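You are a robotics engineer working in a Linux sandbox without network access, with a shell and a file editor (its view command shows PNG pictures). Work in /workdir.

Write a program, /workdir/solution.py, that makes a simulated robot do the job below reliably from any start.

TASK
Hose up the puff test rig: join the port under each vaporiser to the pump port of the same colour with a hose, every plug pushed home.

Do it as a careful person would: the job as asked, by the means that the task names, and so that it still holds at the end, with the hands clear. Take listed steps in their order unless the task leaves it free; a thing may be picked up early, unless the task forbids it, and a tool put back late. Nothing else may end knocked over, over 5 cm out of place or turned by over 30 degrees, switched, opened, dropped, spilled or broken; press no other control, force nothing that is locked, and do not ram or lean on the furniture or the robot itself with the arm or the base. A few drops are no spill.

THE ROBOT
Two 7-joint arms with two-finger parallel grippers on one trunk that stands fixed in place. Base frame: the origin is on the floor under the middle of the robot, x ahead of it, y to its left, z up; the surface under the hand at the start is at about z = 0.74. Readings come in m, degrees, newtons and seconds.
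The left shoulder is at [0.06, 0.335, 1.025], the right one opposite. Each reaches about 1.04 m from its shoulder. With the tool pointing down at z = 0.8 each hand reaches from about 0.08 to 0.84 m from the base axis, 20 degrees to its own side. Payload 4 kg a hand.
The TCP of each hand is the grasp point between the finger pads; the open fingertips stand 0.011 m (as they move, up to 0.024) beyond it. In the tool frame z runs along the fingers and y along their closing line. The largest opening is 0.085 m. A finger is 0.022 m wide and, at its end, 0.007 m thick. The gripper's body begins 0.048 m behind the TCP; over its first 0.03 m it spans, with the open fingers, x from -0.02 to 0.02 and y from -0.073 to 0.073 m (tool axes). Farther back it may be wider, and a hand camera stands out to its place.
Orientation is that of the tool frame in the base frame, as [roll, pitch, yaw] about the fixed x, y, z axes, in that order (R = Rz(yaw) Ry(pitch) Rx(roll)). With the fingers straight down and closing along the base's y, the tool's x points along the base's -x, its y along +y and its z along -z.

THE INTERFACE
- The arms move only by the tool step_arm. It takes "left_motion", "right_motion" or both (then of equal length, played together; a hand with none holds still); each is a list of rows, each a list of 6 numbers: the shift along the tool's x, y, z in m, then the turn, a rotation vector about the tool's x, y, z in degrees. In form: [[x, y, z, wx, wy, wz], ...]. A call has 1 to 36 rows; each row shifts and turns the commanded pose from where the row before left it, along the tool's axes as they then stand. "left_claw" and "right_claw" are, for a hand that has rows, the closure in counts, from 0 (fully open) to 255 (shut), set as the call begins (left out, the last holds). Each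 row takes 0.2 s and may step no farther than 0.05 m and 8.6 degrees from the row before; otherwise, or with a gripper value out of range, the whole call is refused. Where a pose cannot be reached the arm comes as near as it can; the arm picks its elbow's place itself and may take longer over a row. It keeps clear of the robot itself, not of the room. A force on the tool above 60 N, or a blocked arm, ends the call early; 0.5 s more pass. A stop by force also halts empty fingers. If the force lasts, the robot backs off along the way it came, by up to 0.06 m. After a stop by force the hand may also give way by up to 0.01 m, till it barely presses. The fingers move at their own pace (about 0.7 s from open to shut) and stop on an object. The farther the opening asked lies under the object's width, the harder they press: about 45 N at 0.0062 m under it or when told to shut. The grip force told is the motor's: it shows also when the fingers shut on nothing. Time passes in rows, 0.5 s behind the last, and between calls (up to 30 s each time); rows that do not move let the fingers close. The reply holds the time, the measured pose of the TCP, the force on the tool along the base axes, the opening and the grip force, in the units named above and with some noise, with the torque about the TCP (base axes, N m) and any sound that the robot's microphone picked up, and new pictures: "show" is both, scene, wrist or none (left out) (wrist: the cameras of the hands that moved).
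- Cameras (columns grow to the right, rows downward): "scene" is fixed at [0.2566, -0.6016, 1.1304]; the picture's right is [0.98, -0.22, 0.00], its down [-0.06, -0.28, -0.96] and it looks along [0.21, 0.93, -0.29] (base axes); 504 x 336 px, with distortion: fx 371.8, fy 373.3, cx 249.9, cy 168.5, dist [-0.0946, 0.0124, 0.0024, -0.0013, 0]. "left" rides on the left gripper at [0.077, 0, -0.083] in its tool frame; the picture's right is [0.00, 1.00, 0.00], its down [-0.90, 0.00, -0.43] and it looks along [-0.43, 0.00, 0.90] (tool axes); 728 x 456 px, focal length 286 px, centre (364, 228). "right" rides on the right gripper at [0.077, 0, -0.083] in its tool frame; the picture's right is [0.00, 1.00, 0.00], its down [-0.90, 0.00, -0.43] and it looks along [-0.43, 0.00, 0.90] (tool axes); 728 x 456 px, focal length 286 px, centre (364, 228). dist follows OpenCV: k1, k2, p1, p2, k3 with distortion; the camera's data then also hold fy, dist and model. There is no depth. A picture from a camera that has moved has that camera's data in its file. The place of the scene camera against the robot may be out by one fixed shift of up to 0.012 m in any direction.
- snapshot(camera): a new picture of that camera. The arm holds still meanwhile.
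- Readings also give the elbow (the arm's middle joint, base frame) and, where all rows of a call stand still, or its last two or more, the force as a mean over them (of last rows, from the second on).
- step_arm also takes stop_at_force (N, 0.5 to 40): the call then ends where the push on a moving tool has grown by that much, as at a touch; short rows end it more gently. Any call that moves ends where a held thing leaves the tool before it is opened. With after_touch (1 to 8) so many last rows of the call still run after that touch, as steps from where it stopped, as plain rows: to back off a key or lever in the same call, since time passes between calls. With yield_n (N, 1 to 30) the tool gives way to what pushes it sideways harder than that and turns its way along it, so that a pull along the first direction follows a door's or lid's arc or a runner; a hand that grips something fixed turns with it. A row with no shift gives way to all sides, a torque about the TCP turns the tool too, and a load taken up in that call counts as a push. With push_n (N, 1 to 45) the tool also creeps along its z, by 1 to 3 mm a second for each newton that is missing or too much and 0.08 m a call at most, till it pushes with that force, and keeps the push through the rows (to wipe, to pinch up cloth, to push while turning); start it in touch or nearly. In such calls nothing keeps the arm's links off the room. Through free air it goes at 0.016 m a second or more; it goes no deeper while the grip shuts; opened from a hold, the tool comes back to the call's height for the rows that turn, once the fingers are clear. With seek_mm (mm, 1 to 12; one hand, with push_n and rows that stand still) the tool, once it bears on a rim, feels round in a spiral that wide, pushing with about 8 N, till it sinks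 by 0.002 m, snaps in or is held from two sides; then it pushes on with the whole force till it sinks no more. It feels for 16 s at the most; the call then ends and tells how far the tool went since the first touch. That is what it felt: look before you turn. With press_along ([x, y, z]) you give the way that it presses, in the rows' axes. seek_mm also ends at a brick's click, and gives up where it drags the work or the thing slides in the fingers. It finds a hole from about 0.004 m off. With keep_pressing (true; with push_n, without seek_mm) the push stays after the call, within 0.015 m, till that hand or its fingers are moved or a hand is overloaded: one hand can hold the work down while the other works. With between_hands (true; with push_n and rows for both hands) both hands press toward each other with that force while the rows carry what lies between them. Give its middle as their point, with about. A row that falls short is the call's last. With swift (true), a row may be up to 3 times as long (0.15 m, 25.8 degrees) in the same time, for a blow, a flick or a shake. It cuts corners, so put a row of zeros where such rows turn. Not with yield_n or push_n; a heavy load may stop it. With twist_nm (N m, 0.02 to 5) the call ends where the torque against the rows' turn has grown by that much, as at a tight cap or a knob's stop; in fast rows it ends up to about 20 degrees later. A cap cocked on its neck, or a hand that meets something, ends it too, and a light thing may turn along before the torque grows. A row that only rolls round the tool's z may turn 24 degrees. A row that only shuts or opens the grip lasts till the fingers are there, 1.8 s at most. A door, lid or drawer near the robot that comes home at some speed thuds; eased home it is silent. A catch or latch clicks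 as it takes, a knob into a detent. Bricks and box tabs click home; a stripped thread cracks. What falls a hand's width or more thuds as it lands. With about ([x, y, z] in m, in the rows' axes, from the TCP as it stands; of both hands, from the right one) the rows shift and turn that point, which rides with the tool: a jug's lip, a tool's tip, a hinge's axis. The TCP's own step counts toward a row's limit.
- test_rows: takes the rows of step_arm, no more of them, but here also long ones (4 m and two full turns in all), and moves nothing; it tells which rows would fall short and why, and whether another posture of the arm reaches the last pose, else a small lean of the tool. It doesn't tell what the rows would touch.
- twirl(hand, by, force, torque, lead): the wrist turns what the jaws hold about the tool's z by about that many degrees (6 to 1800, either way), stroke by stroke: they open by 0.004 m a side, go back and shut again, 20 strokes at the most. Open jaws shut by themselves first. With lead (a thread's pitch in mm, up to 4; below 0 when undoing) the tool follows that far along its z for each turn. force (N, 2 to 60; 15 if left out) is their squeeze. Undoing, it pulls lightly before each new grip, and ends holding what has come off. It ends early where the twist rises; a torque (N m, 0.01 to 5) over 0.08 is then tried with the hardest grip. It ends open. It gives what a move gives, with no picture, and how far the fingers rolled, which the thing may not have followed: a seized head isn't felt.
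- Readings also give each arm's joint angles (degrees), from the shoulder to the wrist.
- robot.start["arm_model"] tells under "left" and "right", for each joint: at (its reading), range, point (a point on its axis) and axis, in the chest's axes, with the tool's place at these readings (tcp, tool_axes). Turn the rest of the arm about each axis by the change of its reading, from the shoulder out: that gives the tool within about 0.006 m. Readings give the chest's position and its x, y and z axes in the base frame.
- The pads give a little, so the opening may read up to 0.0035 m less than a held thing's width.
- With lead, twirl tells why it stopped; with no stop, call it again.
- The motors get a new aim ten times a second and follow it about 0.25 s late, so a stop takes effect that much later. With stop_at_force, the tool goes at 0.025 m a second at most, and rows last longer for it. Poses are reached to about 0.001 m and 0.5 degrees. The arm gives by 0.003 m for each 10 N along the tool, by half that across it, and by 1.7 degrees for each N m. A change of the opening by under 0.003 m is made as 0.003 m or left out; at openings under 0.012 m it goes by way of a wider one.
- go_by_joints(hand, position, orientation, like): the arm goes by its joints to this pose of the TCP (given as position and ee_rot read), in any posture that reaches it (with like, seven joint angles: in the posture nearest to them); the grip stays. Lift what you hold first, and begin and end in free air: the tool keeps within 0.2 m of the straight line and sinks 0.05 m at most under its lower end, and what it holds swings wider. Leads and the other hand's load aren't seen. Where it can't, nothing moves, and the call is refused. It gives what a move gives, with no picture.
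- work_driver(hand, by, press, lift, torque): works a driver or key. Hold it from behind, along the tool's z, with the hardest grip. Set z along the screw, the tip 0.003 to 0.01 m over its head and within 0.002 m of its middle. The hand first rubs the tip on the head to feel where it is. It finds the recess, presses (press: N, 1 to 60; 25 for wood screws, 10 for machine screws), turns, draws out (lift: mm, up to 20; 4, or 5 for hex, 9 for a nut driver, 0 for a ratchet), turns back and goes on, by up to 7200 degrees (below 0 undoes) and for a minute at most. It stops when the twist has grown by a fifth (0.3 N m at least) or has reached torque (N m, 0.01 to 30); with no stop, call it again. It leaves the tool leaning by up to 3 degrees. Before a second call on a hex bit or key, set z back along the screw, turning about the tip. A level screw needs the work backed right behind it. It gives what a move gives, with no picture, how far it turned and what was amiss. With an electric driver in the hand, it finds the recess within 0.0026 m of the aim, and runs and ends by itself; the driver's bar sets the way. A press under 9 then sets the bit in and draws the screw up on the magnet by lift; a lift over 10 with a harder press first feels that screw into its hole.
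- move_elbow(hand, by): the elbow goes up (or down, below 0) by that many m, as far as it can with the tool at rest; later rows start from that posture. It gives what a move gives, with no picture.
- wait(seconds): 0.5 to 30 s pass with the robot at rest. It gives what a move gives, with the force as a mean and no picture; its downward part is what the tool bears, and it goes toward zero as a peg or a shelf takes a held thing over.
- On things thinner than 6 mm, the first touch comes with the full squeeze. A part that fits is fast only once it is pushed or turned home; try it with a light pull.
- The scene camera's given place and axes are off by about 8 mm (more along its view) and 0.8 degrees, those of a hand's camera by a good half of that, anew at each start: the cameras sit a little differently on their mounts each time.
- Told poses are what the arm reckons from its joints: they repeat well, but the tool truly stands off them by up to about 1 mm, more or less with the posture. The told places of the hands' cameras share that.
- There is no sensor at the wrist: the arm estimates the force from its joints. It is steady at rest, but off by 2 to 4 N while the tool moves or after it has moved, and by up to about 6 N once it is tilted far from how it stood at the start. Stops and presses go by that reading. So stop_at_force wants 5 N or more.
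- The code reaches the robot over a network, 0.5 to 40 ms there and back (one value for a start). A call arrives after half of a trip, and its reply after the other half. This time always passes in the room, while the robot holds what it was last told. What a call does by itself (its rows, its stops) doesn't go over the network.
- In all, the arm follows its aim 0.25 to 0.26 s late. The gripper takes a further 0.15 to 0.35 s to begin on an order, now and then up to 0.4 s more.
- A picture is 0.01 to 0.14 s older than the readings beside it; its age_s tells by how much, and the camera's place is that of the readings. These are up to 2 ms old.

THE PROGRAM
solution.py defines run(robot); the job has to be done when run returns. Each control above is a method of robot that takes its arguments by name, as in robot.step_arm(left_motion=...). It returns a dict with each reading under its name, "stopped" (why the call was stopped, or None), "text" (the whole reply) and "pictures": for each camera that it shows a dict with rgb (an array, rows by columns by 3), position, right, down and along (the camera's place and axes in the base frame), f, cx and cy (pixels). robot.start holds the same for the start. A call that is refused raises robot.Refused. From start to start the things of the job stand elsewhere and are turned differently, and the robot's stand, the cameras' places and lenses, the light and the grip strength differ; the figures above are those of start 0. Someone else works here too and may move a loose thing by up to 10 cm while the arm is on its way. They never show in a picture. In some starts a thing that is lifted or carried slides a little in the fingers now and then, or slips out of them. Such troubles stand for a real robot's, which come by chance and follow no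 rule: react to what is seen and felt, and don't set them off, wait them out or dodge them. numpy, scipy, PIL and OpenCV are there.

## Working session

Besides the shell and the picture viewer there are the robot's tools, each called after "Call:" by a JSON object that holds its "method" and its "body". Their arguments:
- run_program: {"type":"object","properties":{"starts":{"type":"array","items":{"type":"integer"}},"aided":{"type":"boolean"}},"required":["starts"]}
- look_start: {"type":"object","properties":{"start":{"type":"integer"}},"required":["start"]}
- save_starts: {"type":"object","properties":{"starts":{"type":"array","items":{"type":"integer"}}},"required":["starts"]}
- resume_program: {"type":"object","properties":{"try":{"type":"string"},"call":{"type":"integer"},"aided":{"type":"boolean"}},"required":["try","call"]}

Start 0 reads:
time_s: 0.0
left_position: [0.4537, 0.4497, 1.1328]
left_ee_rot: [179.9, -0.1, 179.9]
left_wrist_force: [0.0, 0.0, 0.0]
left_ft_torque: [0.0, 0.0, 0.0]
left_grip_width: 0.0851
left_gripper_force: 0.1
left_joint angles: [4.0, 13.9, 28.7, 75.8, -6.5, 92.0, -156.1]
left_elbow: [0.1639, 0.329, 1.432]
right_position: [0.3763, -0.0113, 1.0903]
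right_ee_rot: [180.0, 0.1, 180.0]
right_wrist_force: [0.0, 0.0, 0.0]
right_ft_torque: [0.0, 0.0, 0.0]
right_grip_width: 0.0851
right_gripper_force: 0.0
right_joint angles: [46.9, 18.6, 2.7, 75.6, -0.8, 85.7, 135.8]
right_elbow: [0.1559, -0.2351, 1.423]
chest position: [0.0, 0.0, 1.0249]
chest axes: [[1.0, 0.0004, 0.0], [-0.0004, 1.0, 0.0], [0.0, 0.0, 1.0]]
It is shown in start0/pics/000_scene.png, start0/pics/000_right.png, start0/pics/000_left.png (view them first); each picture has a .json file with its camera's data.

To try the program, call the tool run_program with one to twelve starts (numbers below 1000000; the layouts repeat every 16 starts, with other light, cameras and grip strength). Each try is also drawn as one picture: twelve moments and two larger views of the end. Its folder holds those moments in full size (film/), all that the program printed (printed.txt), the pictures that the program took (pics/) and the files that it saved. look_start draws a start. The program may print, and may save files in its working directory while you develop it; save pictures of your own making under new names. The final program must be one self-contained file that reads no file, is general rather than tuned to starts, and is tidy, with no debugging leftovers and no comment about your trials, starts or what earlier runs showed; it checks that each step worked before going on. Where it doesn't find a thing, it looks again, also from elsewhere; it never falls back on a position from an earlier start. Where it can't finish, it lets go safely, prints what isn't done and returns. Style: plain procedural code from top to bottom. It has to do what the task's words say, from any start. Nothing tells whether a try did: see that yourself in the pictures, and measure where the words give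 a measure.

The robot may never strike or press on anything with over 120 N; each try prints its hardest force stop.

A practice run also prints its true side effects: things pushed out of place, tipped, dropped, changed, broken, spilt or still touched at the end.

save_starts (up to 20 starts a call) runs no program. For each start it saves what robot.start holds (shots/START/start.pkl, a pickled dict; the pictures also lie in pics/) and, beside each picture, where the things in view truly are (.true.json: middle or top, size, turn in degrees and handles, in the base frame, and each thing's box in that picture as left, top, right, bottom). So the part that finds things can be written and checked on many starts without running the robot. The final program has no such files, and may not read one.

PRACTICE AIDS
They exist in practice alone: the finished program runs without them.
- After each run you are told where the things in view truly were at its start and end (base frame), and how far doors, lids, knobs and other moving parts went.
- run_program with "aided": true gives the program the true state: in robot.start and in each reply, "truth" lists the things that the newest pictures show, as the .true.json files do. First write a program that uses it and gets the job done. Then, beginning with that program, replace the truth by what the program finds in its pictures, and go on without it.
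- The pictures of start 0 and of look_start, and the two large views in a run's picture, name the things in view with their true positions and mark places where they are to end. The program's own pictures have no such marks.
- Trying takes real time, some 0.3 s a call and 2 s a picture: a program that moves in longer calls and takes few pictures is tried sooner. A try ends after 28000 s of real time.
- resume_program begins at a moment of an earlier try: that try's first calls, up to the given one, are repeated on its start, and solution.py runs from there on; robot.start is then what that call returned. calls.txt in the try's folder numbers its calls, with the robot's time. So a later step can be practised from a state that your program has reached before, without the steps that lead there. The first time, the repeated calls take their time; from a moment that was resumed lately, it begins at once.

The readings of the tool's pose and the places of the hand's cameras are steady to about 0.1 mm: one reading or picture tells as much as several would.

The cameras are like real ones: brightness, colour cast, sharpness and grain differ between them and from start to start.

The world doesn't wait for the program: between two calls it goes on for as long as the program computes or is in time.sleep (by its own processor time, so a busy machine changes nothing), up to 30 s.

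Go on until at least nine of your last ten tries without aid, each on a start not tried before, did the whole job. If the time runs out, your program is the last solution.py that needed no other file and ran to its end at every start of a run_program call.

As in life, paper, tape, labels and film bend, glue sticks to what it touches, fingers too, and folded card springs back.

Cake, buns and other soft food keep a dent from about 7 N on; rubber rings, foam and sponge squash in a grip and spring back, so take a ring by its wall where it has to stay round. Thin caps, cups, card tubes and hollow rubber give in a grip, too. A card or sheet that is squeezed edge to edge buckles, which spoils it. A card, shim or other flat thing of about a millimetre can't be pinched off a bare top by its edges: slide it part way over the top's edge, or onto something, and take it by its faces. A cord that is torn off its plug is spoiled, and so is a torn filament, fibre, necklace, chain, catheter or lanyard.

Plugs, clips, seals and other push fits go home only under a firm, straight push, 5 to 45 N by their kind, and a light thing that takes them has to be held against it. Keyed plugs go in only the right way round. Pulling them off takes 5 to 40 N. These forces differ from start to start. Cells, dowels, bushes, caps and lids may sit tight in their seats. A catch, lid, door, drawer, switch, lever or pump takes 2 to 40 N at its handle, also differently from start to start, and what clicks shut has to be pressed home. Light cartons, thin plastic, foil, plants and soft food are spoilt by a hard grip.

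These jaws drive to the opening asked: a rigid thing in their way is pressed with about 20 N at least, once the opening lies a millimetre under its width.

```bash
cd /workdir; ls -laR . | head -50; cat start0/pics/*.json; nproc; free -g; python3 -c "import sys, numpy, scipy, cv2, PIL; print(sys.version, numpy.__version__, scipy.__version__, cv2.__version__, PIL.__version__)"
```

```text
.:
total 16
drwxr-xr-x  4 agent agent 4096 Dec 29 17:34 .
drwxr-xr-x 22 root  root  4096 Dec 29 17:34 ..
drwxr-xr-x  2 agent agent 4096 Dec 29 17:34 pics
drwxr-xr-x  3 agent agent 4096 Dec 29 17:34 start0

./pics:
total 8
drwxr-xr-x 2 agent agent 4096 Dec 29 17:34 .
drwxr-xr-x 4 agent agent 4096 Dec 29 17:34 ..

./start0:
total 12
drwxr-xr-x 3 agent agent 4096 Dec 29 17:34 .
drwxr-xr-x 4 agent agent 4096 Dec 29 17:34 ..
drwxr-xr-x 2 agent agent 4096 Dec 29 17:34 pics

./start0/pics:
total 1192
drwxr-xr-x 2 agent agent   4096 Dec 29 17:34 .
drwxr-xr-x 3 agent agent   4096 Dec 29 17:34 ..
-rw-r--r-- 1 agent agent    196 Jan  1  1970 000_left.json
-rw-r--r-- 1 agent agent 501098 Jan  1  1970 000_left.png
-rw-r--r-- 1 agent agent    197 Jan  1  1970 000_right.json
-rw-r--r-- 1 agent agent 430687 Jan  1  1970 000_right.png
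-rw-r--r-- 1 agent agent    278 Jan  1  1970 000_scene.json
-rw-r--r-- 1 agent agent 258384 Jan  1  1970 000_scene.png
{"position": [0.3774, 0.4504, 1.2154], "right": [0.0015, 1.0, 0.0002], "down": [0.9037, -0.0014, 0.4284], "along": [0.4284, -0.0005, -0.9037], "f": 286.0, "cx": 364.0, "cy": 228.0, "age_s": 0.073}{"position": [0.2998, -0.0114, 1.1738], "right": [-0.0003, 1.0, -0.0001], "down": [0.9023, 0.0004, 0.4311], "along": [0.4311, 0.0001, -0.9023], "f": 286.0, "cx": 364.0, "cy": 228.0, "age_s": 0.088}{"position": [0.2566, -0.6016, 1.1304], "right": [0.9754, -0.2205, 0.0], "down": [-0.0634, -0.2803, -0.9578], "along": [0.2112, 0.9342, -0.2874], "f": 371.8, "cx": 249.9, "cy": 168.5, "fy": 373.3, "dist": [-0.0946, 0.0124, 0.0024, -0.0013, 0], "model": "radial", "age_s": 0.092}2
               total        used        free      shared  buff/cache   available
Mem:               3           0           3           0           0           3
Swap:              0           0           0
3.13.15 (main, Aug  5 2026, 12:25:43) [GCC 15.3.0] 2.3.5 1.16.1 4.12.0 12.3.0
```

View /workdir/start0/pics/000_scene.png

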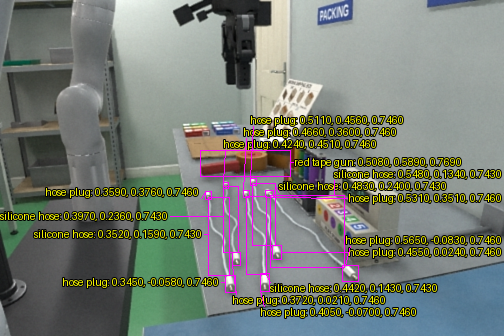

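View /workdir/start0/pics/000_right.png

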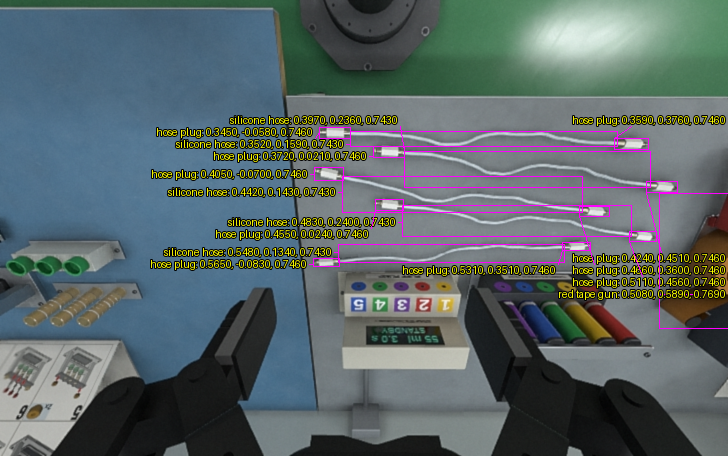

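View /workdir/start0/pics/000_left.png

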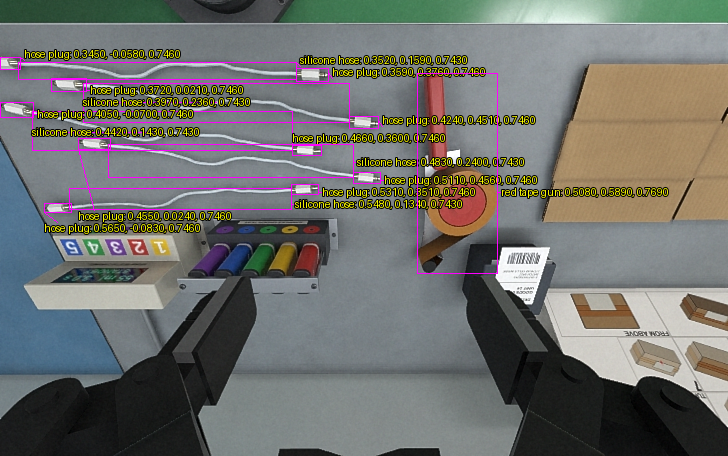

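Call:
{"method": "save_starts", "body": {"starts": [0,1,2,3,4,5,6,7,8,9,10,11,12,13,14,15]}}

```text
shots/0: start.pkl, pics/000_scene.true.json, pics/000_right.true.json, pics/000_left.true.json
shots/1: start.pkl, pics/000_scene.true.json, pics/000_right.true.json, pics/000_left.true.json
shots/2: start.pkl, pics/000_scene.true.json, pics/000_right.true.json, pics/000_left.true.json
shots/3: start.pkl, pics/000_scene.true.json, pics/000_right.true.json, pics/000_left.true.json
shots/4: start.pkl, pics/000_scene.true.json, pics/000_right.true.json, pics/000_left.true.json
shots/5: start.pkl, pics/000_scene.true.json, pics/000_right.true.json, pics/000_left.true.json
shots/6: start.pkl, pics/000_scene.true.json, pics/000_right.true.json, pics/000_left.true.json
shots/7: start.pkl, pics/000_scene.true.json, pics/000_right.true.json, pics/000_left.true.json
shots/8: start.pkl, pics/000_scene.true.json, pics/000_right.true.json, pics/000_left.true.json
shots/9: start.pkl, pics/000_scene.true.json, pics/000_right.true.json, pics/000_left.true.json
shots/10: start.pkl, pics/000_scene.true.json, pics/000_right.true.json, pics/000_left.true.json
shots/11: start.pkl, pics/000_scene.true.json, pics/000_right.true.json, pics/000_left.true.json
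shots/12: start.pkl, pics/000_scene.true.json, pics/000_right.true.json, pics/000_left.true.json
shots/13: start.pkl, pics/000_scene.true.json, pics/000_right.true.json, pics/000_left.true.json
shots/14: start.pkl, pics/000_scene.true.json, pics/000_right.true.json, pics/000_left.true.json
shots/15: start.pkl, pics/000_scene.true.json, pics/000_right.true.json, pics/000_left.true.json
```

```bash
cd /workdir; ls -la shots/0 shots/0/pics; python3 -c "
import pickle, json
s=pickle.load(open('shots/0/start.pkl','rb'))
for k,v in s.items():
    if k=='pictures':
        for c,p in v.items(): print(c,{a:(b if a!='rgb' else b.shape) for a,b in p.items()})
    else: print(k, v)
"; cat shots/0/pics/000_right.true.json
```

```text
shots/0:
total 2460
drwxr-xr-x  3 agent agent    4096 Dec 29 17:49 .
drwxr-xr-x 18 agent agent    4096 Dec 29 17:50 ..
drwxr-xr-x  2 agent agent    4096 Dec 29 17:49 pics
-rw-r--r--  1 agent agent 2504601 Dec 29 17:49 start.pkl

shots/0/pics:
total 1168
drwxr-xr-x 2 agent agent   4096 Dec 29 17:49 .
drwxr-xr-x 3 agent agent   4096 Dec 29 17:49 ..
-rw-r--r-- 1 agent agent    196 Jan  1  1970 000_left.json
-rw-r--r-- 1 agent agent 499479 Jan  1  1970 000_left.png
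-rw-r--r-- 1 agent agent   2974 Jan  1  1970 000_left.true.json
-rw-r--r-- 1 agent agent    197 Jan  1  1970 000_right.json
-rw-r--r-- 1 agent agent 420880 Jan  1  1970 000_right.png
-rw-r--r-- 1 agent agent   2999 Jan  1  1970 000_right.true.json
-rw-r--r-- 1 agent agent    278 Jan  1  1970 000_scene.json
-rw-r--r-- 1 agent agent 239533 Jan  1  1970 000_scene.png
-rw-r--r-- 1 agent agent   2999 Jan  1  1970 000_scene.true.json
stopped None
text time_s: 0.0
left_position: [0.4537, 0.4497, 1.1328]
left_ee_rot: [179.9, -0.1, 179.9]
left_wrist_force: [0.0, 0.0, 0.0]
left_ft_torque: [0.0, 0.0, 0.0]
left_grip_width: 0.0851
left_gripper_force: 0.1
left_joint angles: [4.0, 13.9, 28.7, 75.8, -6.5, 92.0, -156.1]
left_elbow: [0.1639, 0.329, 1.432]
right_position: [0.3763, -0.0113, 1.0903]
right_ee_rot: [180.0, 0.1, 180.0]
right_wrist_force: [0.0, 0.0, 0.0]
right_ft_torque: [0.0, 0.0, 0.0]
right_grip_width: 0.0851
right_gripper_force: 0.0
right_joint angles: [46.9, 18.6, 2.7, 75.6, -0.8, 85.7, 135.8]
right_elbow: [0.1559, -0.2351, 1.423]
chest position: [0.0, 0.0, 1.0249]
chest axes: [[1.0, 0.0004, 0.0], [-0.0004, 1.0, 0.0], [0.0, 0.0, 1.0]]
time_s 0.0
left_position [0.4537, 0.4497, 1.1328]
left_ee_rot [179.9, -0.1, 179.9]
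left_wrist_force [0.0, 0.0, 0.0]
left_ft_torque [0.0, 0.0, 0.0]
left_grip_width 0.0851
left_gripper_force 0.1
left_joint angles [4.0, 13.9, 28.7, 75.8, -6.5, 92.0, -156.1]
left_elbow [0.1639, 0.329, 1.432]
right_position [0.3763, -0.0113, 1.0903]
right_ee_rot [180.0, 0.1, 180.0]
right_wrist_force [0.0, 0.0, 0.0]
right_ft_torque [0.0, 0.0, 0.0]
right_grip_width 0.0851
right_gripper_force 0.0
right_joint angles [46.9, 18.6, 2.7, 75.6, -0.8, 85.7, 135.8]
right_elbow [0.1559, -0.2351, 1.423]
chest position [0.0, 0.0, 1.0249]
chest axes [[1.0, 0.0004, 0.0], [-0.0004, 1.0, 0.0], [0.0, 0.0, 1.0]]
scene {'position': array([ 0.2566, -0.6016,  1.1304]), 'right': array([ 0.9754, -0.2205,  0.    ]), 'down': array([-0.0634, -0.2803, -0.9578]), 'along': array([ 0.2112,  0.9342, -0.2874]), 'f': 371.8, 'cx': 249.9, 'cy': 168.5, 'fy': 373.3, 'dist': array([-0.0946,  0.0124,  0.0024, -0.0013,  0.    ]), 'model': 'radial', 'age_s': 0.092, 'rgb': (336, 504, 3)}
right {'position': array([ 0.2998, -0.0114,  1.1738]), 'right': array([-3.e-04,  1.e+00, -1.e-04]), 'down': array([9.023e-01, 4.000e-04, 4.311e-01]), 'along': array([ 4.311e-01,  1.000e-04, -9.023e-01]), 'f': 286.0, 'cx': 364.0, 'cy': 228.0, 'age_s': 0.088, 'rgb': (456, 728, 3)}
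left {'position': array([0.3774, 0.4504, 1.2154]), 'right': array([1.5e-03, 1.0e+00, 2.0e-04]), 'down': array([ 0.9037, -0.0014,  0.4284]), 'along': array([ 4.284e-01, -5.000e-04, -9.037e-01]), 'f': 286.0, 'cx': 364.0, 'cy': 228.0, 'age_s': 0.073, 'rgb': (456, 728, 3)}
arm_model {'left': {'at': [4.02, 13.93, 28.71, 75.8, -6.55, 92.0, -156.14], 'range': [[-175.0, 175.0], [-126.0, 126.0], [-175.0, 175.0], [2.0, 145.0], [-175.0, 175.0], [-117.0, 117.0], [-175.0, 175.0]], 'point': [[0.06, 0.33, -0.1284], [0.0604, 0.3354, 0.0], [0.1113, 0.3382, 0.2042], [0.1644, 0.3288, 0.4077], [0.3577, 0.407, 0.4139], [0.4546, 0.4495, 0.4174], [0.4544, 0.4494, 0.25]], 'axis': [[0.0, 0.0, -1.0], [0.0701, 0.9975, 0.0], [0.2401, -0.0169, 0.9706], [-0.4037, 0.9076, 0.1156], [0.9148, 0.4026, 0.0334], [-0.4029, 0.9153, 0.0017], [-0.002, 0.0009, -1.0]], 'slides': [False, False, False, False, False, False, False], 'tcp': [0.4541, 0.4496, 0.1079], 'tool_axes': [[-1.0, 0.0018, 0.002], [0.0018, 1.0, 0.0009], [-0.002, 0.0009, -1.0]]}, 'right': {'at': [46.86, 18.65, 2.7, 75.64, -0.83, 85.67, 135.78], 'range': [[-175.0, 175.0], [-126.0, 126.0], [-175.0, 175.0], [2.0, 145.0], [-175.0, 175.0], [-117.0, 117.0], [-175.0, 175.0]], 'point': [[0.06, -0.33, -0.1284], [0.0639, -0.3337, 0.0], [0.1146, -0.2889, 0.1993], [0.1561, -0.2353, 0.3986], [0.3006, -0.0857, 0.383], [0.3761, -0.0119, 0.3751], [0.3762, -0.0117, 0.2076]], 'axis': [[0.0, 0.0, 1.0], [-0.7297, 0.6837, 0.0], [-0.2186, -0.2333, -0.9475], [-0.6984, 0.7155, -0.0151], [-0.7144, -0.6958, 0.0744], [-0.6977, 0.7164, -0.0005], [-0.0012, -0.0004, 1.0]], 'slides': [False, False, False, False, False, False, False], 'tcp': [0.3764, -0.0116, 0.0656], 'tool_axes': [[-1.0, -0.0003, -0.0012], [-0.0004, 1.0, 0.0004], [0.0012, 0.0004, -1.0]]}}
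{"time_s": 0.0, "things": [{"name": "silicone hose", "centre": [0.352, 0.159, 0.743], "corners": [[0.359, 0.355, 0.746], [0.346, -0.037, 0.746], [0.346, -0.037, 0.746], [0.359, 0.355, 0.746]], "top_z": 0.746, "box": [350, 131, 617, 146]}, {"name": "hose plug", "centre": [0.359, 0.376, 0.746], "size": [0.013, 0.015, 0.045], "yaw": -74.0, "tilt": 90, "foot_top_z": [0.74, 0.753], "box": [614, 138, 648, 149]}, {"name": "hose plug", "centre": [0.345, -0.058, 0.746], "size": [0.013, 0.015, 0.045], "yaw": 117.0, "tilt": 90, "foot_top_z": [0.74, 0.753], "box": [319, 127, 350, 138]}, {"name": "silicone hose", "centre": [0.397, 0.236, 0.743], "corners": [[0.373, 0.042, 0.746], [0.373, 0.042, 0.746], [0.422, 0.429, 0.746], [0.422, 0.429, 0.746]], "top_z": 0.746, "box": [404, 151, 650, 187]}, {"name": "hose plug", "centre": [0.424, 0.451, 0.746], "size": [0.013, 0.015, 0.045], "yaw": 38.0, "tilt": 90, "foot_top_z": [0.74, 0.753], "box": [646, 181, 677, 192]}, {"name": "hose plug", "centre": [0.372, 0.021, 0.746], "size": [0.013, 0.015, 0.045], "yaw": -164.0, "tilt": 90, "foot_top_z": [0.74, 0.753], "box": [373, 146, 404, 157]}, {"name": "silicone hose", "centre": [0.442, 0.143, 0.743], "corners": [[0.41, -0.049, 0.746], [0.41, -0.049, 0.746], [0.464, 0.338, 0.746], [0.464, 0.338, 0.746]], "top_z": 0.746, "box": [342, 176, 582, 212]}, {"name": "hose plug", "centre": [0.466, 0.36, 0.746], "size": [0.013, 0.015, 0.045], "yaw": -125.0, "tilt": 90, "foot_top_z": [0.74, 0.753], "box": [579, 206, 609, 216]}, {"name": "hose plug", "centre": [0.405, -0.07, 0.746], "size": [0.013, 0.015, 0.045], "yaw": 45.0, "tilt": 90, "foot_top_z": [0.74, 0.753], "box": [314, 167, 343, 180]}, {"name": "silicone hose", "centre": [0.483, 0.24, 0.743], "corners": [[0.458, 0.046, 0.746], [0.458, 0.046, 0.746],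 [0.508, 0.434, 0.746], [0.508, 0.434, 0.746]], "top_z": 0.746, "box": [402, 205, 631, 236]}, {"name": "hose plug", "centre": [0.511, 0.456, 0.746], "size": [0.013, 0.015, 0.045], "yaw": -81.0, "tilt": 90, "foot_top_z": [0.74, 0.753], "box": [629, 231, 656, 241]}, {"name": "hose plug", "centre": [0.455, 0.024, 0.746], "size": [0.013, 0.015, 0.045], "yaw": 110.0, "tilt": 90, "foot_top_z": [0.74, 0.753], "box": [375, 199, 403, 210]}, {"name": "silicone hose", "centre": [0.548, 0.134, 0.743], "corners": [[0.533, 0.329, 0.746], [0.563, -0.062, 0.746], [0.563, -0.062, 0.746], [0.533, 0.329, 0.746]], "top_z": 0.746, "box": [338, 244, 564, 262]}, {"name": "hose plug", "centre": [0.531, 0.351, 0.746], "size": [0.013, 0.015, 0.045], "yaw": -69.0, "tilt": 90, "foot_top_z": [0.74, 0.753], "box": [562, 242, 590, 250]}, {"name": "hose plug", "centre": [0.565, -0.083, 0.746], "size": [0.013, 0.015, 0.045], "yaw": 118.0, "tilt": 90, "foot_top_z": [0.74, 0.753], "box": [313, 258, 339, 266]}, {"name": "red tape gun", "centre": [0.508, 0.589, 0.769], "size": [0.307, 0.125, 0.058], "yaw": 10.0, "tilt": 0, "foot_top_z": [0.74, 0.798], "handles": [[0.419, 0.556, 0.769]], "box": [659, 193, 728, 328]}]}
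```

```bash
cd /workdir; mkdir -p v; python3 -c "
import cv2, numpy as np
for cam in ['right','left','scene']:
  for part in range(2):
    ims=[]
    for s in range(part*8,part*8+8):
        im=cv2.imread(f'shots/{s}/pics/000_{cam}.png')
        cv2.putText(im,str(s),(5,25),0,0.9,(0,255,255),2)
        ims.append(im)
    rows=[np.hstack(ims[i:i+2]) for i in range(0,8,2)]
    cv2.imwrite(f'v/m_{cam}{part}.png',np.vstack(rows))
"
```

```text
(no output)
```

View /workdir/v/m_right0.png

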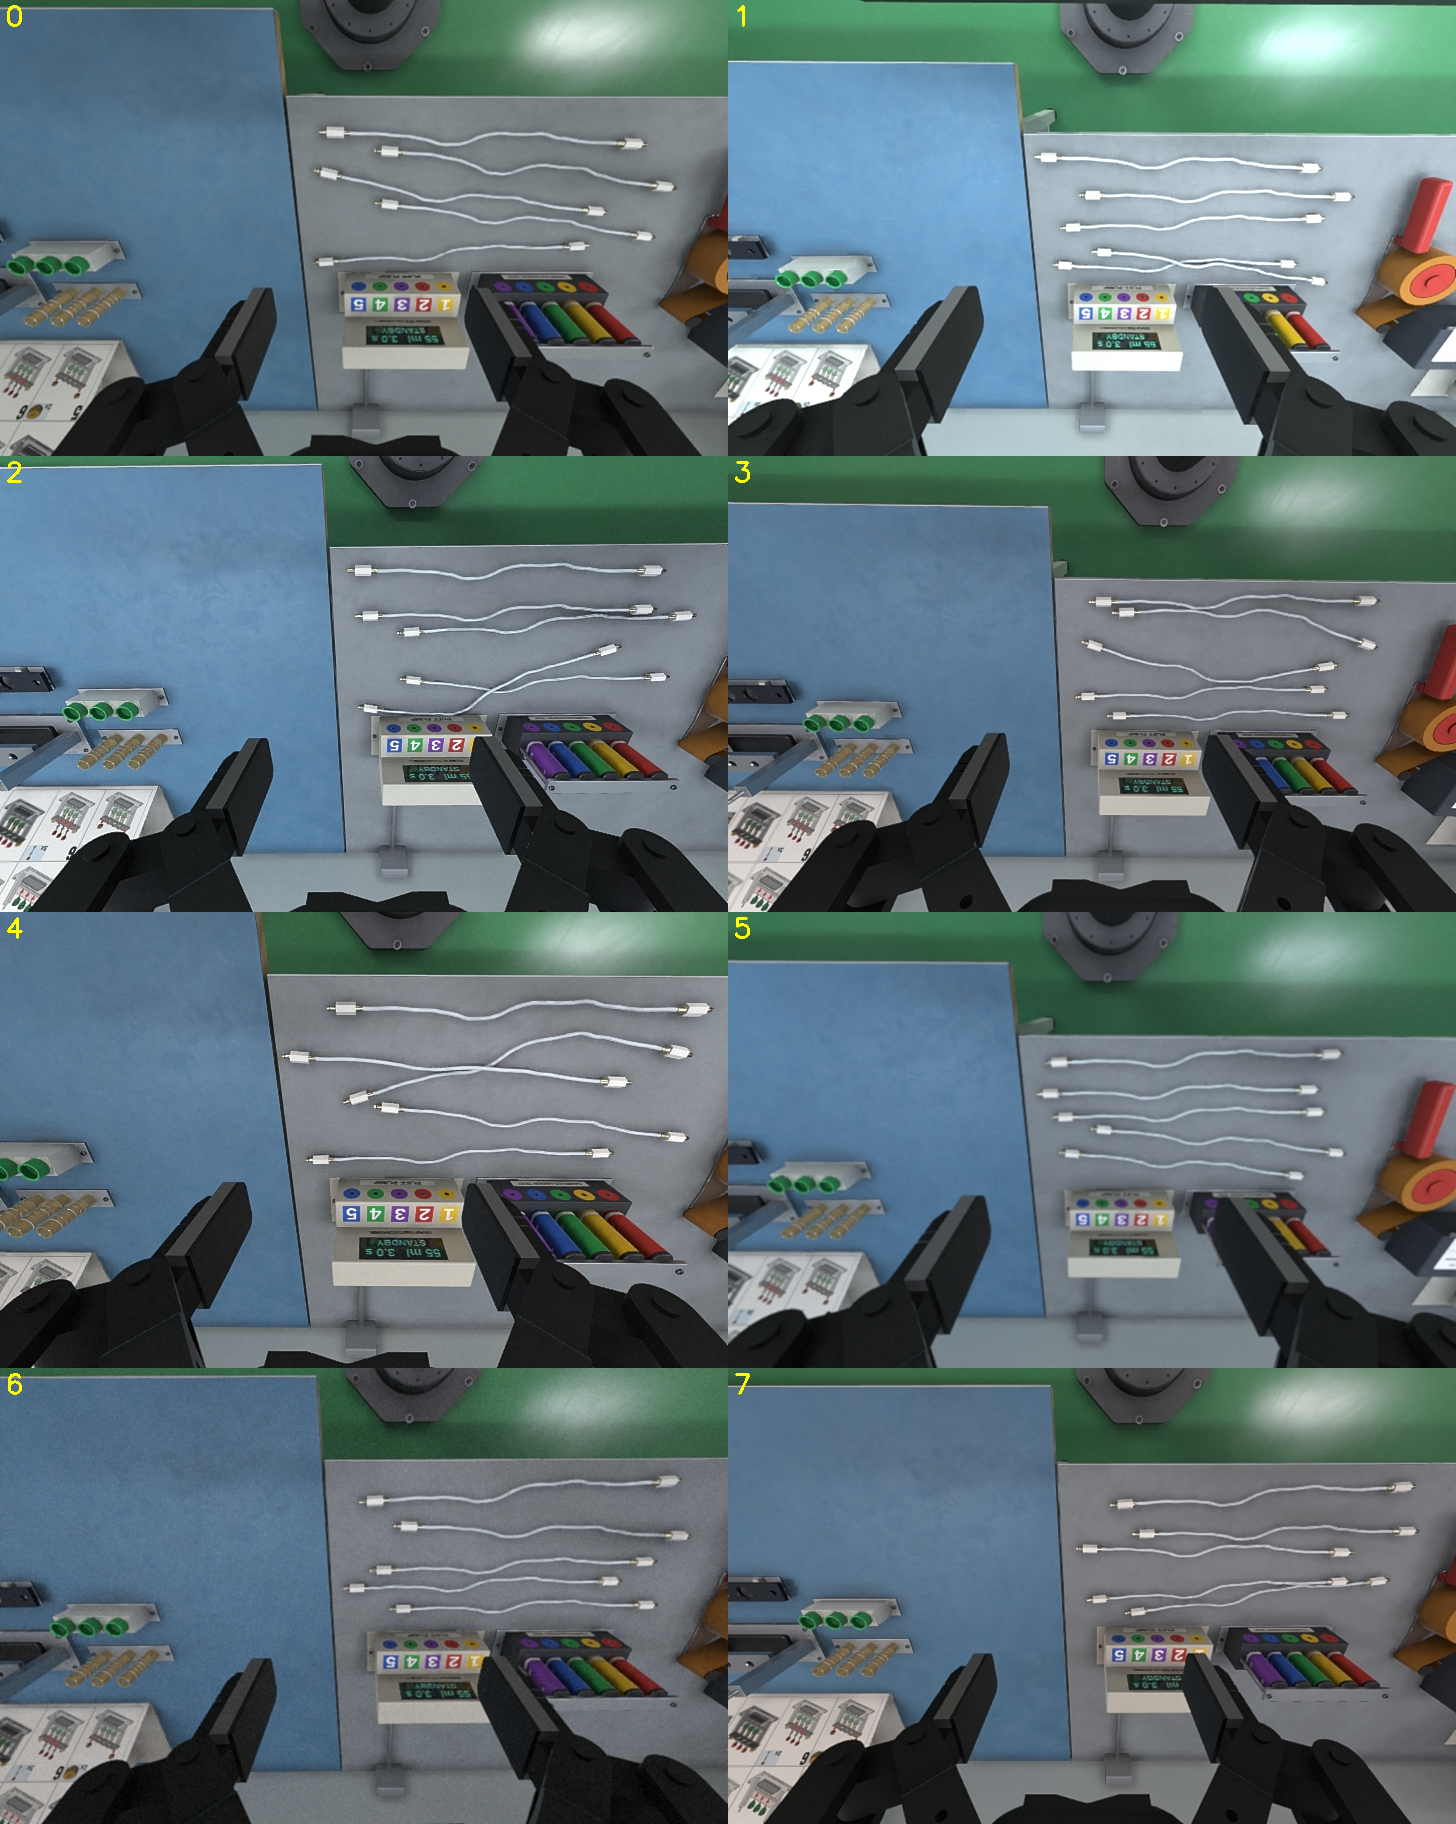

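View /workdir/v/m_right1.png

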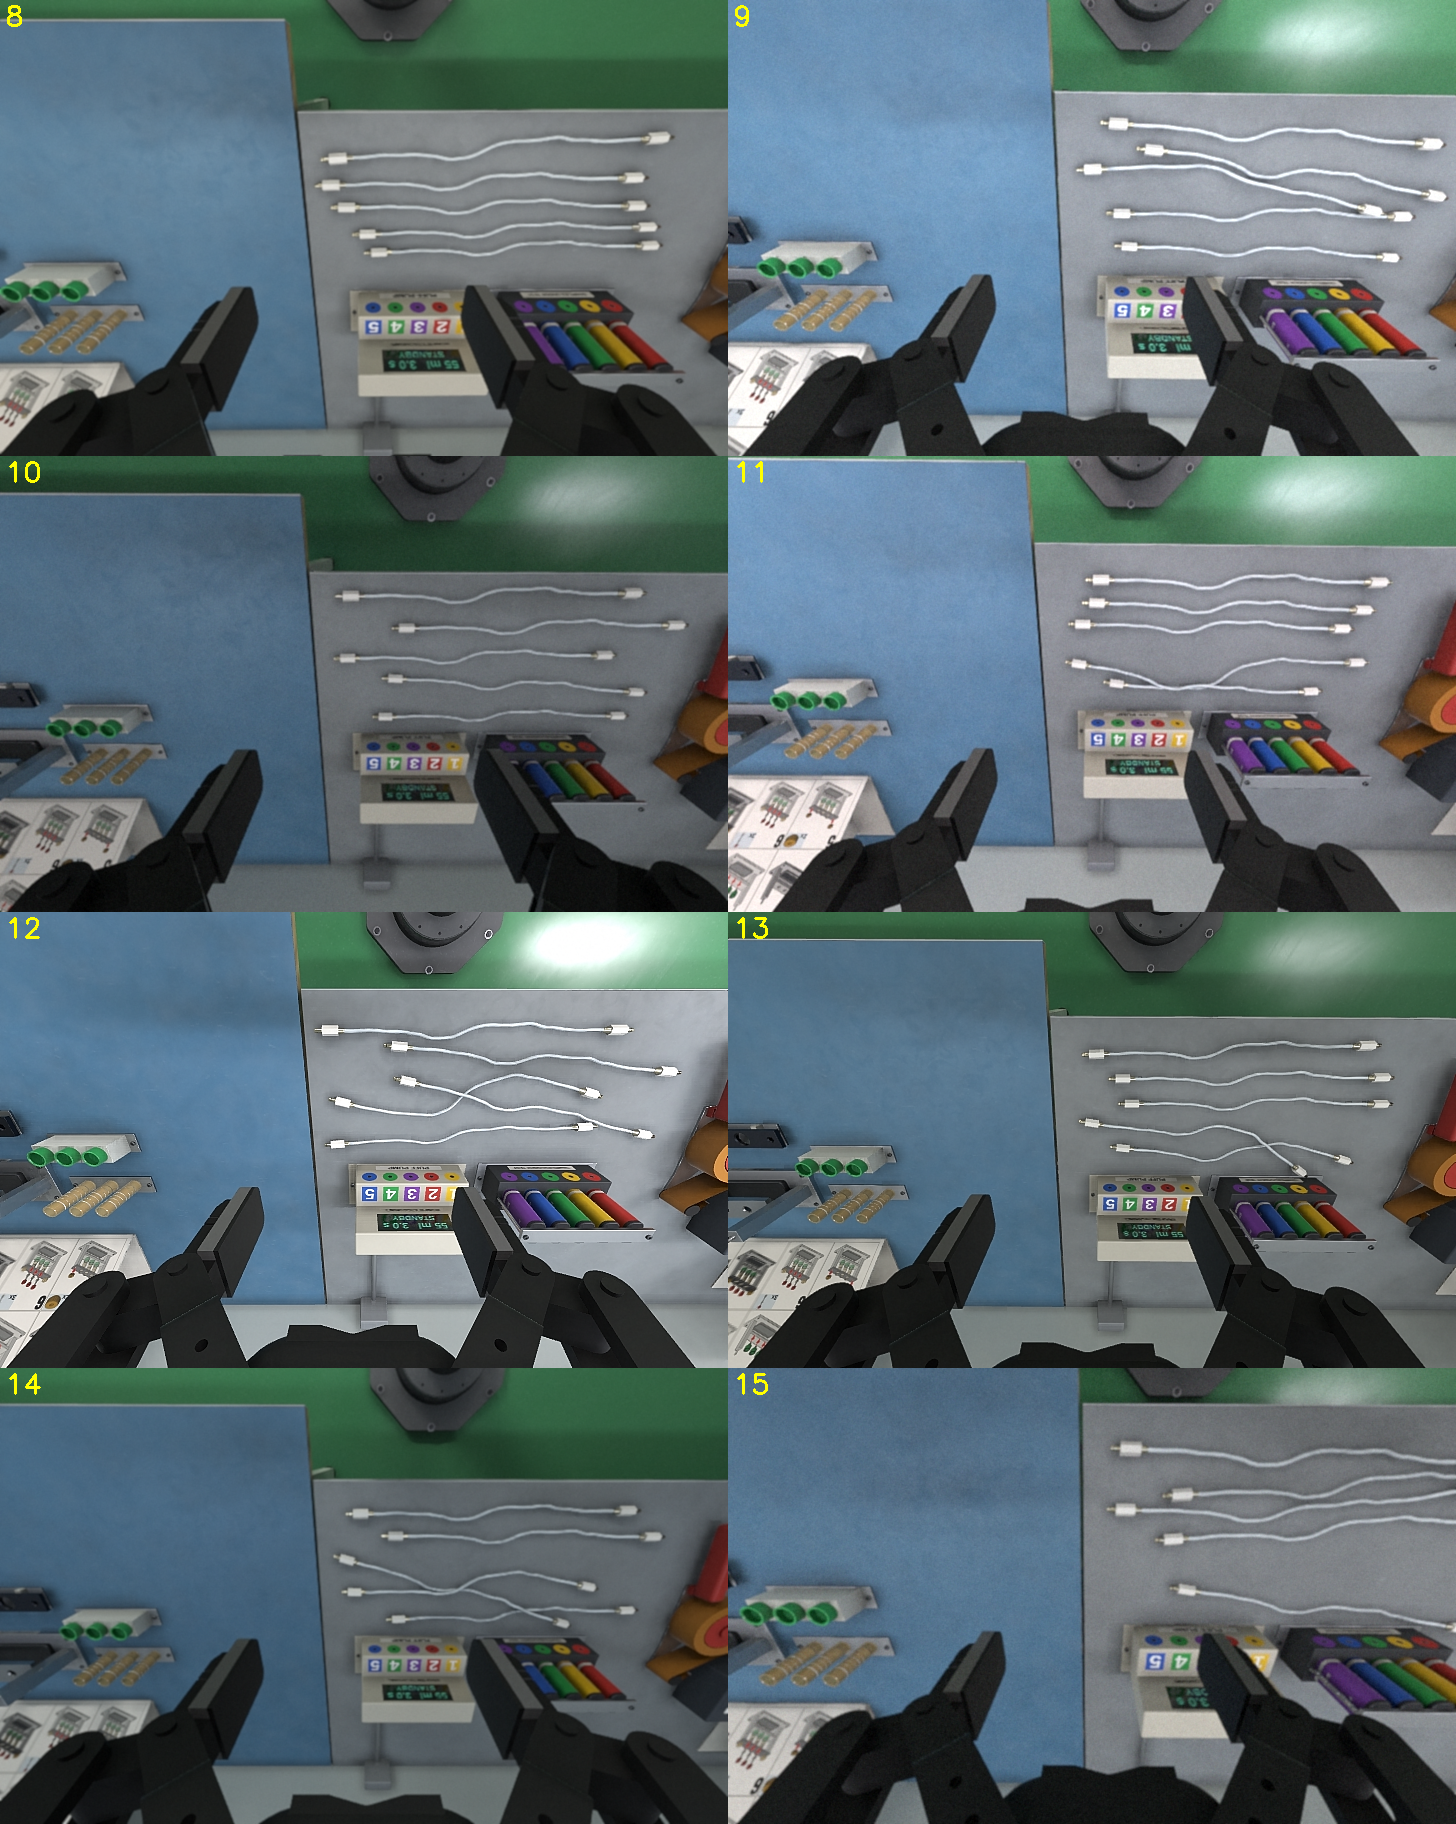

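```bash
cd /workdir; python3 -c "
import cv2, numpy as np, pickle, json
for s in range(16):
    S=pickle.load(open(f'shots/{s}/start.pkl','rb'))
    print(s,S['left_position'],S['left_ee_rot'],S['right_position'],S['right_ee_rot'],S['chest position'], S['pictures']['right']['f'], S['pictures']['left']['f'], S['pictures']['right']['rgb'].shape, 'dist' in S['pictures']['right'], S['pictures']['scene']['position'])
    T=json.load(open(f'shots/{s}/pics/000_scene.true.json'))
    print('   ',[(t['centre']) for t in T['things'] if t['name']=='hose plug'], set(t['name'] for t in T['things']))
a=cv2.imread('shots/4/pics/000_right.png')[230:400,290:700]
b=cv2.imread('shots/12/pics/000_right.png')[200:370,290:700]
cv2.imwrite('v/a.png',cv2.resize(np.vstack([a,b]),None,fx=3.5,fy=3.5,interpolation=cv2.INTER_CUBIC))
"
```

```text
0 [0.4537, 0.4497, 1.1328] [179.9, -0.1, 179.9] [0.3763, -0.0113, 1.0903] [180.0, 0.1, 180.0] [0.0, 0.0, 1.0249] 286.0 286.0 (456, 728, 3) False [ 0.2566 -0.6016  1.1304]
    [[0.359, 0.376, 0.746], [0.345, -0.058, 0.746], [0.424, 0.451, 0.746], [0.372, 0.021, 0.746], [0.466, 0.36, 0.746], [0.405, -0.07, 0.746], [0.511, 0.456, 0.746], [0.455, 0.024, 0.746], [0.531, 0.351, 0.746], [0.565, -0.083, 0.746]] {'hose plug', 'silicone hose', 'red tape gun'}
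1 [0.418, 0.1913, 1.0776] [-180.0, 0.0, -180.0] [0.3585, -0.1135, 1.1459] [180.0, 0.0, -180.0] [-0.0002, 0.0, 1.0247] 286.0 286.0 (456, 728, 3) False [ 0.5952 -0.5101  1.4906]
    [[0.399, 0.248, 0.746], [0.383, -0.186, 0.746], [0.448, 0.321, 0.746], [0.448, -0.114, 0.746], [0.587, 0.267, 0.746], [0.592, -0.167, 0.746], [0.49, 0.285, 0.746], [0.51, -0.149, 0.746], [0.627, 0.34, 0.746], [0.562, -0.092, 0.747]] {'hose plug', 'silicone hose'}
2 [0.487, 0.2412, 1.0419] [-180.0, 0.0, -180.0] [0.4268, -0.1726, 1.1235] [180.0, 0.1, -180.0] [-0.0002, 0.0001, 1.0251] 286.0 286.0 (456, 728, 3) False [0.1857 0.8187 1.1844]
    [[0.384, 0.258, 0.746], [0.38, -0.177, 0.746], [0.441, 0.269, 0.746], [0.448, -0.166, 0.746], [0.452, 0.336, 0.746], [0.475, -0.098, 0.746], [0.509, 0.237, 0.746], [0.62, -0.166, 0.746], [0.56, 0.342, 0.746], [0.563, -0.09, 0.746]] {'hose plug', 'silicone hose', 'red tape gun'}
3 [0.4344, 0.1516, 1.0611] [179.9, 0.2, 179.9] [0.3804, -0.2569, 1.1433] [179.9, 0.0, -179.6] [0.0, 0.0, 1.0248] 286.0 286.0 (456, 728, 3) False [0.1723 0.7328 1.067 ]
    [[0.376, 0.189, 0.746], [0.382, -0.246, 0.746], [0.45, 0.221, 0.746], [0.399, -0.207, 0.746], [0.493, 0.163, 0.747], [0.457, -0.26, 0.747], [0.596, 0.226, 0.746], [0.602, -0.209, 0.746], [0.539, 0.163, 0.746], [0.559, -0.271, 0.746]] {'hose plug', 'silicone hose', 'red tape gun'}
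4 [0.4199, 0.1874, 1.0698] [-180.0, 0.0, -180.0] [0.4469, -0.1076, 1.0598] [-180.0, 0.0, 180.0] [0.0, 0.0001, 1.0248] 286.0 286.0 (456, 728, 3) False [0.7122 0.6996 1.4138]
    [[0.384, 0.304, 0.746], [0.384, -0.131, 0.746], [0.435, 0.306, 0.746], [0.501, -0.115, 0.746], [0.476, 0.242, 0.746], [0.444, -0.194, 0.747], [0.559, 0.363, 0.746], [0.515, -0.07, 0.746], [0.588, 0.26, 0.746], [0.602, -0.175, 0.746]] {'hose plug', 'silicone hose'}
5 [0.4416, 0.3176, 1.0727] [180.0, 0.0, -179.8] [0.3722, -0.054, 1.1457] [-180.0, -0.1, -180.0] [-0.0, 0.0, 1.0246] 286.0 286.0 (456, 728, 3) False [ 0.621  -0.4078  1.5319]
    [[0.372, 0.322, 0.746], [0.386, -0.112, 0.746], [0.43, 0.306, 0.746], [0.439, -0.129, 0.746], [0.469, 0.329, 0.746], [0.481, -0.105, 0.746], [0.549, 0.395, 0.746], [0.505, -0.038, 0.746], [0.6, 0.337, 0.746], [0.554, -0.096, 0.746]] {'hose plug', 'silicone hose', 'red tape gun'}
6 [0.4972, 0.3137, 1.0508] [180.0, 0.0, 180.0] [0.4289, -0.1651, 1.1183] [180.0, 0.0, 180.0] [0.0, -0.0001, 1.0247] 286.0 286.0 (456, 728, 3) False [ 0.4354 -0.6373  1.3338]
    [[0.378, 0.282, 0.746], [0.404, -0.153, 0.746], [0.46, 0.335, 0.746], [0.442, -0.099, 0.746], [0.584, 0.335, 0.746], [0.589, -0.1, 0.746], [0.503, 0.298, 0.746], [0.515, -0.137, 0.746], [0.538, 0.253, 0.746], [0.548, -0.182, 0.746]] {'hose plug', 'silicone hose', 'red tape gun'}
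7 [0.4753, 0.2639, 1.0506] [-179.9, 0.0, -179.5] [0.4263, -0.1739, 1.1354] [179.9, 0.0, -180.0] [-0.0, -0.0001, 1.0247] 286.0 286.0 (456, 728, 3) False [ 0.3293 -0.5666  1.4264]
    [[0.381, 0.314, 0.746], [0.406, -0.121, 0.746], [0.451, 0.353, 0.746], [0.454, -0.082, 0.746], [0.487, 0.258, 0.746], [0.48, -0.177, 0.746], [0.541, 0.344, 0.746], [0.603, -0.087, 0.746], [0.542, 0.274, 0.746], [0.577, -0.16, 0.746]] {'hose plug', 'silicone hose', 'red tape gun'}
8 [0.4012, 0.2241, 1.0924] [-180.0, 0.0, 180.0] [0.4502, -0.0925, 1.0635] [-180.0, -0.1, -179.9] [0.0001, -0.0001, 1.0248] 286.0 286.0 (456, 728, 3) False [ 0.6678 -0.3823  1.5557]
    [[0.432, 0.309, 0.746], [0.457, -0.125, 0.746], [0.487, 0.298, 0.746], [0.496, -0.137, 0.746], [0.53, 0.32, 0.746], [0.53, -0.115, 0.746], [0.565, 0.351, 0.746], [0.575, -0.084, 0.746], [0.598, 0.369, 0.746], [0.608, -0.066, 0.746]] {'hose plug', 'silicone hose'}
9 [0.3966, 0.2327, 1.1199] [-180.0, 0.0, -179.9] [0.4256, -0.1736, 1.0664] [180.0, 0.0, -179.9] [-0.0, -0.0001, 1.0248] 286.0 286.0 (456, 728, 3) False [ 0.4276 -0.6717  1.2565]
    [[0.408, 0.293, 0.746], [0.386, -0.141, 0.746], [0.483, 0.339, 0.746], [0.42, -0.089, 0.746], [0.508, 0.254, 0.748], [0.449, -0.175, 0.746], [0.518, 0.306, 0.746], [0.518, -0.129, 0.746], [0.592, 0.321, 0.746], [0.577, -0.114, 0.746]] {'hose plug', 'silicone hose'}
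10 [0.4474, 0.1059, 1.1207] [-180.0, 0.1, -179.9] [0.3915, -0.241, 1.1282] [180.0, 0.1, -179.9] [-0.0, 0.0, 1.0246] 286.0 286.0 (456, 728, 3) False [ 0.4005 -0.7668  1.2577]
    [[0.375, 0.171, 0.746], [0.381, -0.264, 0.746], [0.425, 0.26, 0.746], [0.431, -0.174, 0.746], [0.477, 0.164, 0.746], [0.483, -0.271, 0.746], [0.546, 0.246, 0.746], [0.521, -0.188, 0.746], [0.596, 0.232, 0.746], [0.599, -0.203, 0.746]] {'hose plug', 'silicone hose'}
11 [0.4016, 0.2239, 1.0993] [180.0, 0.0, -180.0] [0.4391, -0.1367, 1.1334] [-180.0, 0.0, 179.9] [-0.0002, 0.0001, 1.0249] 286.0 286.0 (456, 728, 3) False [ 0.3139 -0.5822  1.4013]
    [[0.398, 0.31, 0.746], [0.399, -0.125, 0.746], [0.441, 0.304, 0.746], [0.434, -0.131, 0.746], [0.473, 0.281, 0.746], [0.469, -0.154, 0.746], [0.533, 0.331, 0.746], [0.578, -0.092, 0.746], [0.59, 0.27, 0.746], [0.54, -0.161, 0.746]] {'hose plug', 'silicone hose'}
12 [0.445, 0.1139, 1.0468] [180.0, 0.1, -180.0] [0.3943, -0.2373, 1.1149] [179.9, 0.1, -180.0] [0.0001, 0.0, 1.0248] 286.0 286.0 (456, 728, 3) False [0.0575 0.6616 1.2702]
    [[0.352, 0.149, 0.746], [0.354, -0.286, 0.746], [0.415, 0.252, 0.746], [0.376, -0.181, 0.746], [0.525, 0.261, 0.746], [0.43, -0.164, 0.747], [0.451, 0.142, 0.746], [0.466, -0.271, 0.746], [0.511, 0.152, 0.746], [0.545, -0.282, 0.746]] {'hose plug', 'silicone hose', 'red tape gun'}
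13 [0.4385, 0.1355, 1.0469] [179.9, -0.1, 180.0] [0.4107, -0.2075, 1.1406] [179.9, 0.1, -180.0] [-0.0001, -0.0001, 1.025] 286.0 286.0 (456, 728, 3) False [ 0.3642 -0.6719  1.3473]
    [[0.388, 0.232, 0.746], [0.404, -0.203, 0.746], [0.439, 0.277, 0.746], [0.444, -0.158, 0.746], [0.485, 0.295, 0.746], [0.488, -0.14, 0.746], [0.597, 0.274, 0.746], [0.575, -0.151, 0.746], [0.623, 0.199, 0.747], [0.525, -0.21, 0.746]] {'hose plug', 'silicone hose', 'red tape gun'}
14 [0.4346, 0.1523, 1.0646] [180.0, 0.0, 180.0] [0.3894, -0.2443, 1.1424] [179.9, 0.1, -179.9] [-0.0001, -0.0, 1.0247] 286.0 286.0 (456, 728, 3) False [ 0.6074 -0.6516  1.4331]
    [[0.392, 0.183, 0.746], [0.398, -0.252, 0.746], [0.435, 0.242, 0.746], [0.434, -0.193, 0.746], [0.604, 0.14, 0.747], [0.476, -0.276, 0.746], [0.576, 0.256, 0.746], [0.596, -0.179, 0.746], [0.527, 0.165, 0.746], [0.539, -0.263, 0.746]] {'hose plug', 'silicone hose', 'red tape gun'}
15 [0.4377, 0.1399, 1.1028] [-180.0, -0.1, 180.0] [0.4786, -0.2576, 1.0373] [-180.0, 0.1, 180.0] [-0.0001, 0.0001, 1.0248] 286.0 286.0 (456, 728, 3) False [0.6049 0.7033 1.4043]
    [[0.407, 0.215, 0.746], [0.393, -0.22, 0.746], [0.42, 0.282, 0.746], [0.445, -0.152, 0.746], [0.434, 0.211, 0.747], [0.463, -0.222, 0.746], [0.475, 0.278, 0.746], [0.502, -0.156, 0.746], [0.638, 0.303, 0.746], [0.576, -0.127, 0.746]] {'hose plug', 'silicone hose'}
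```

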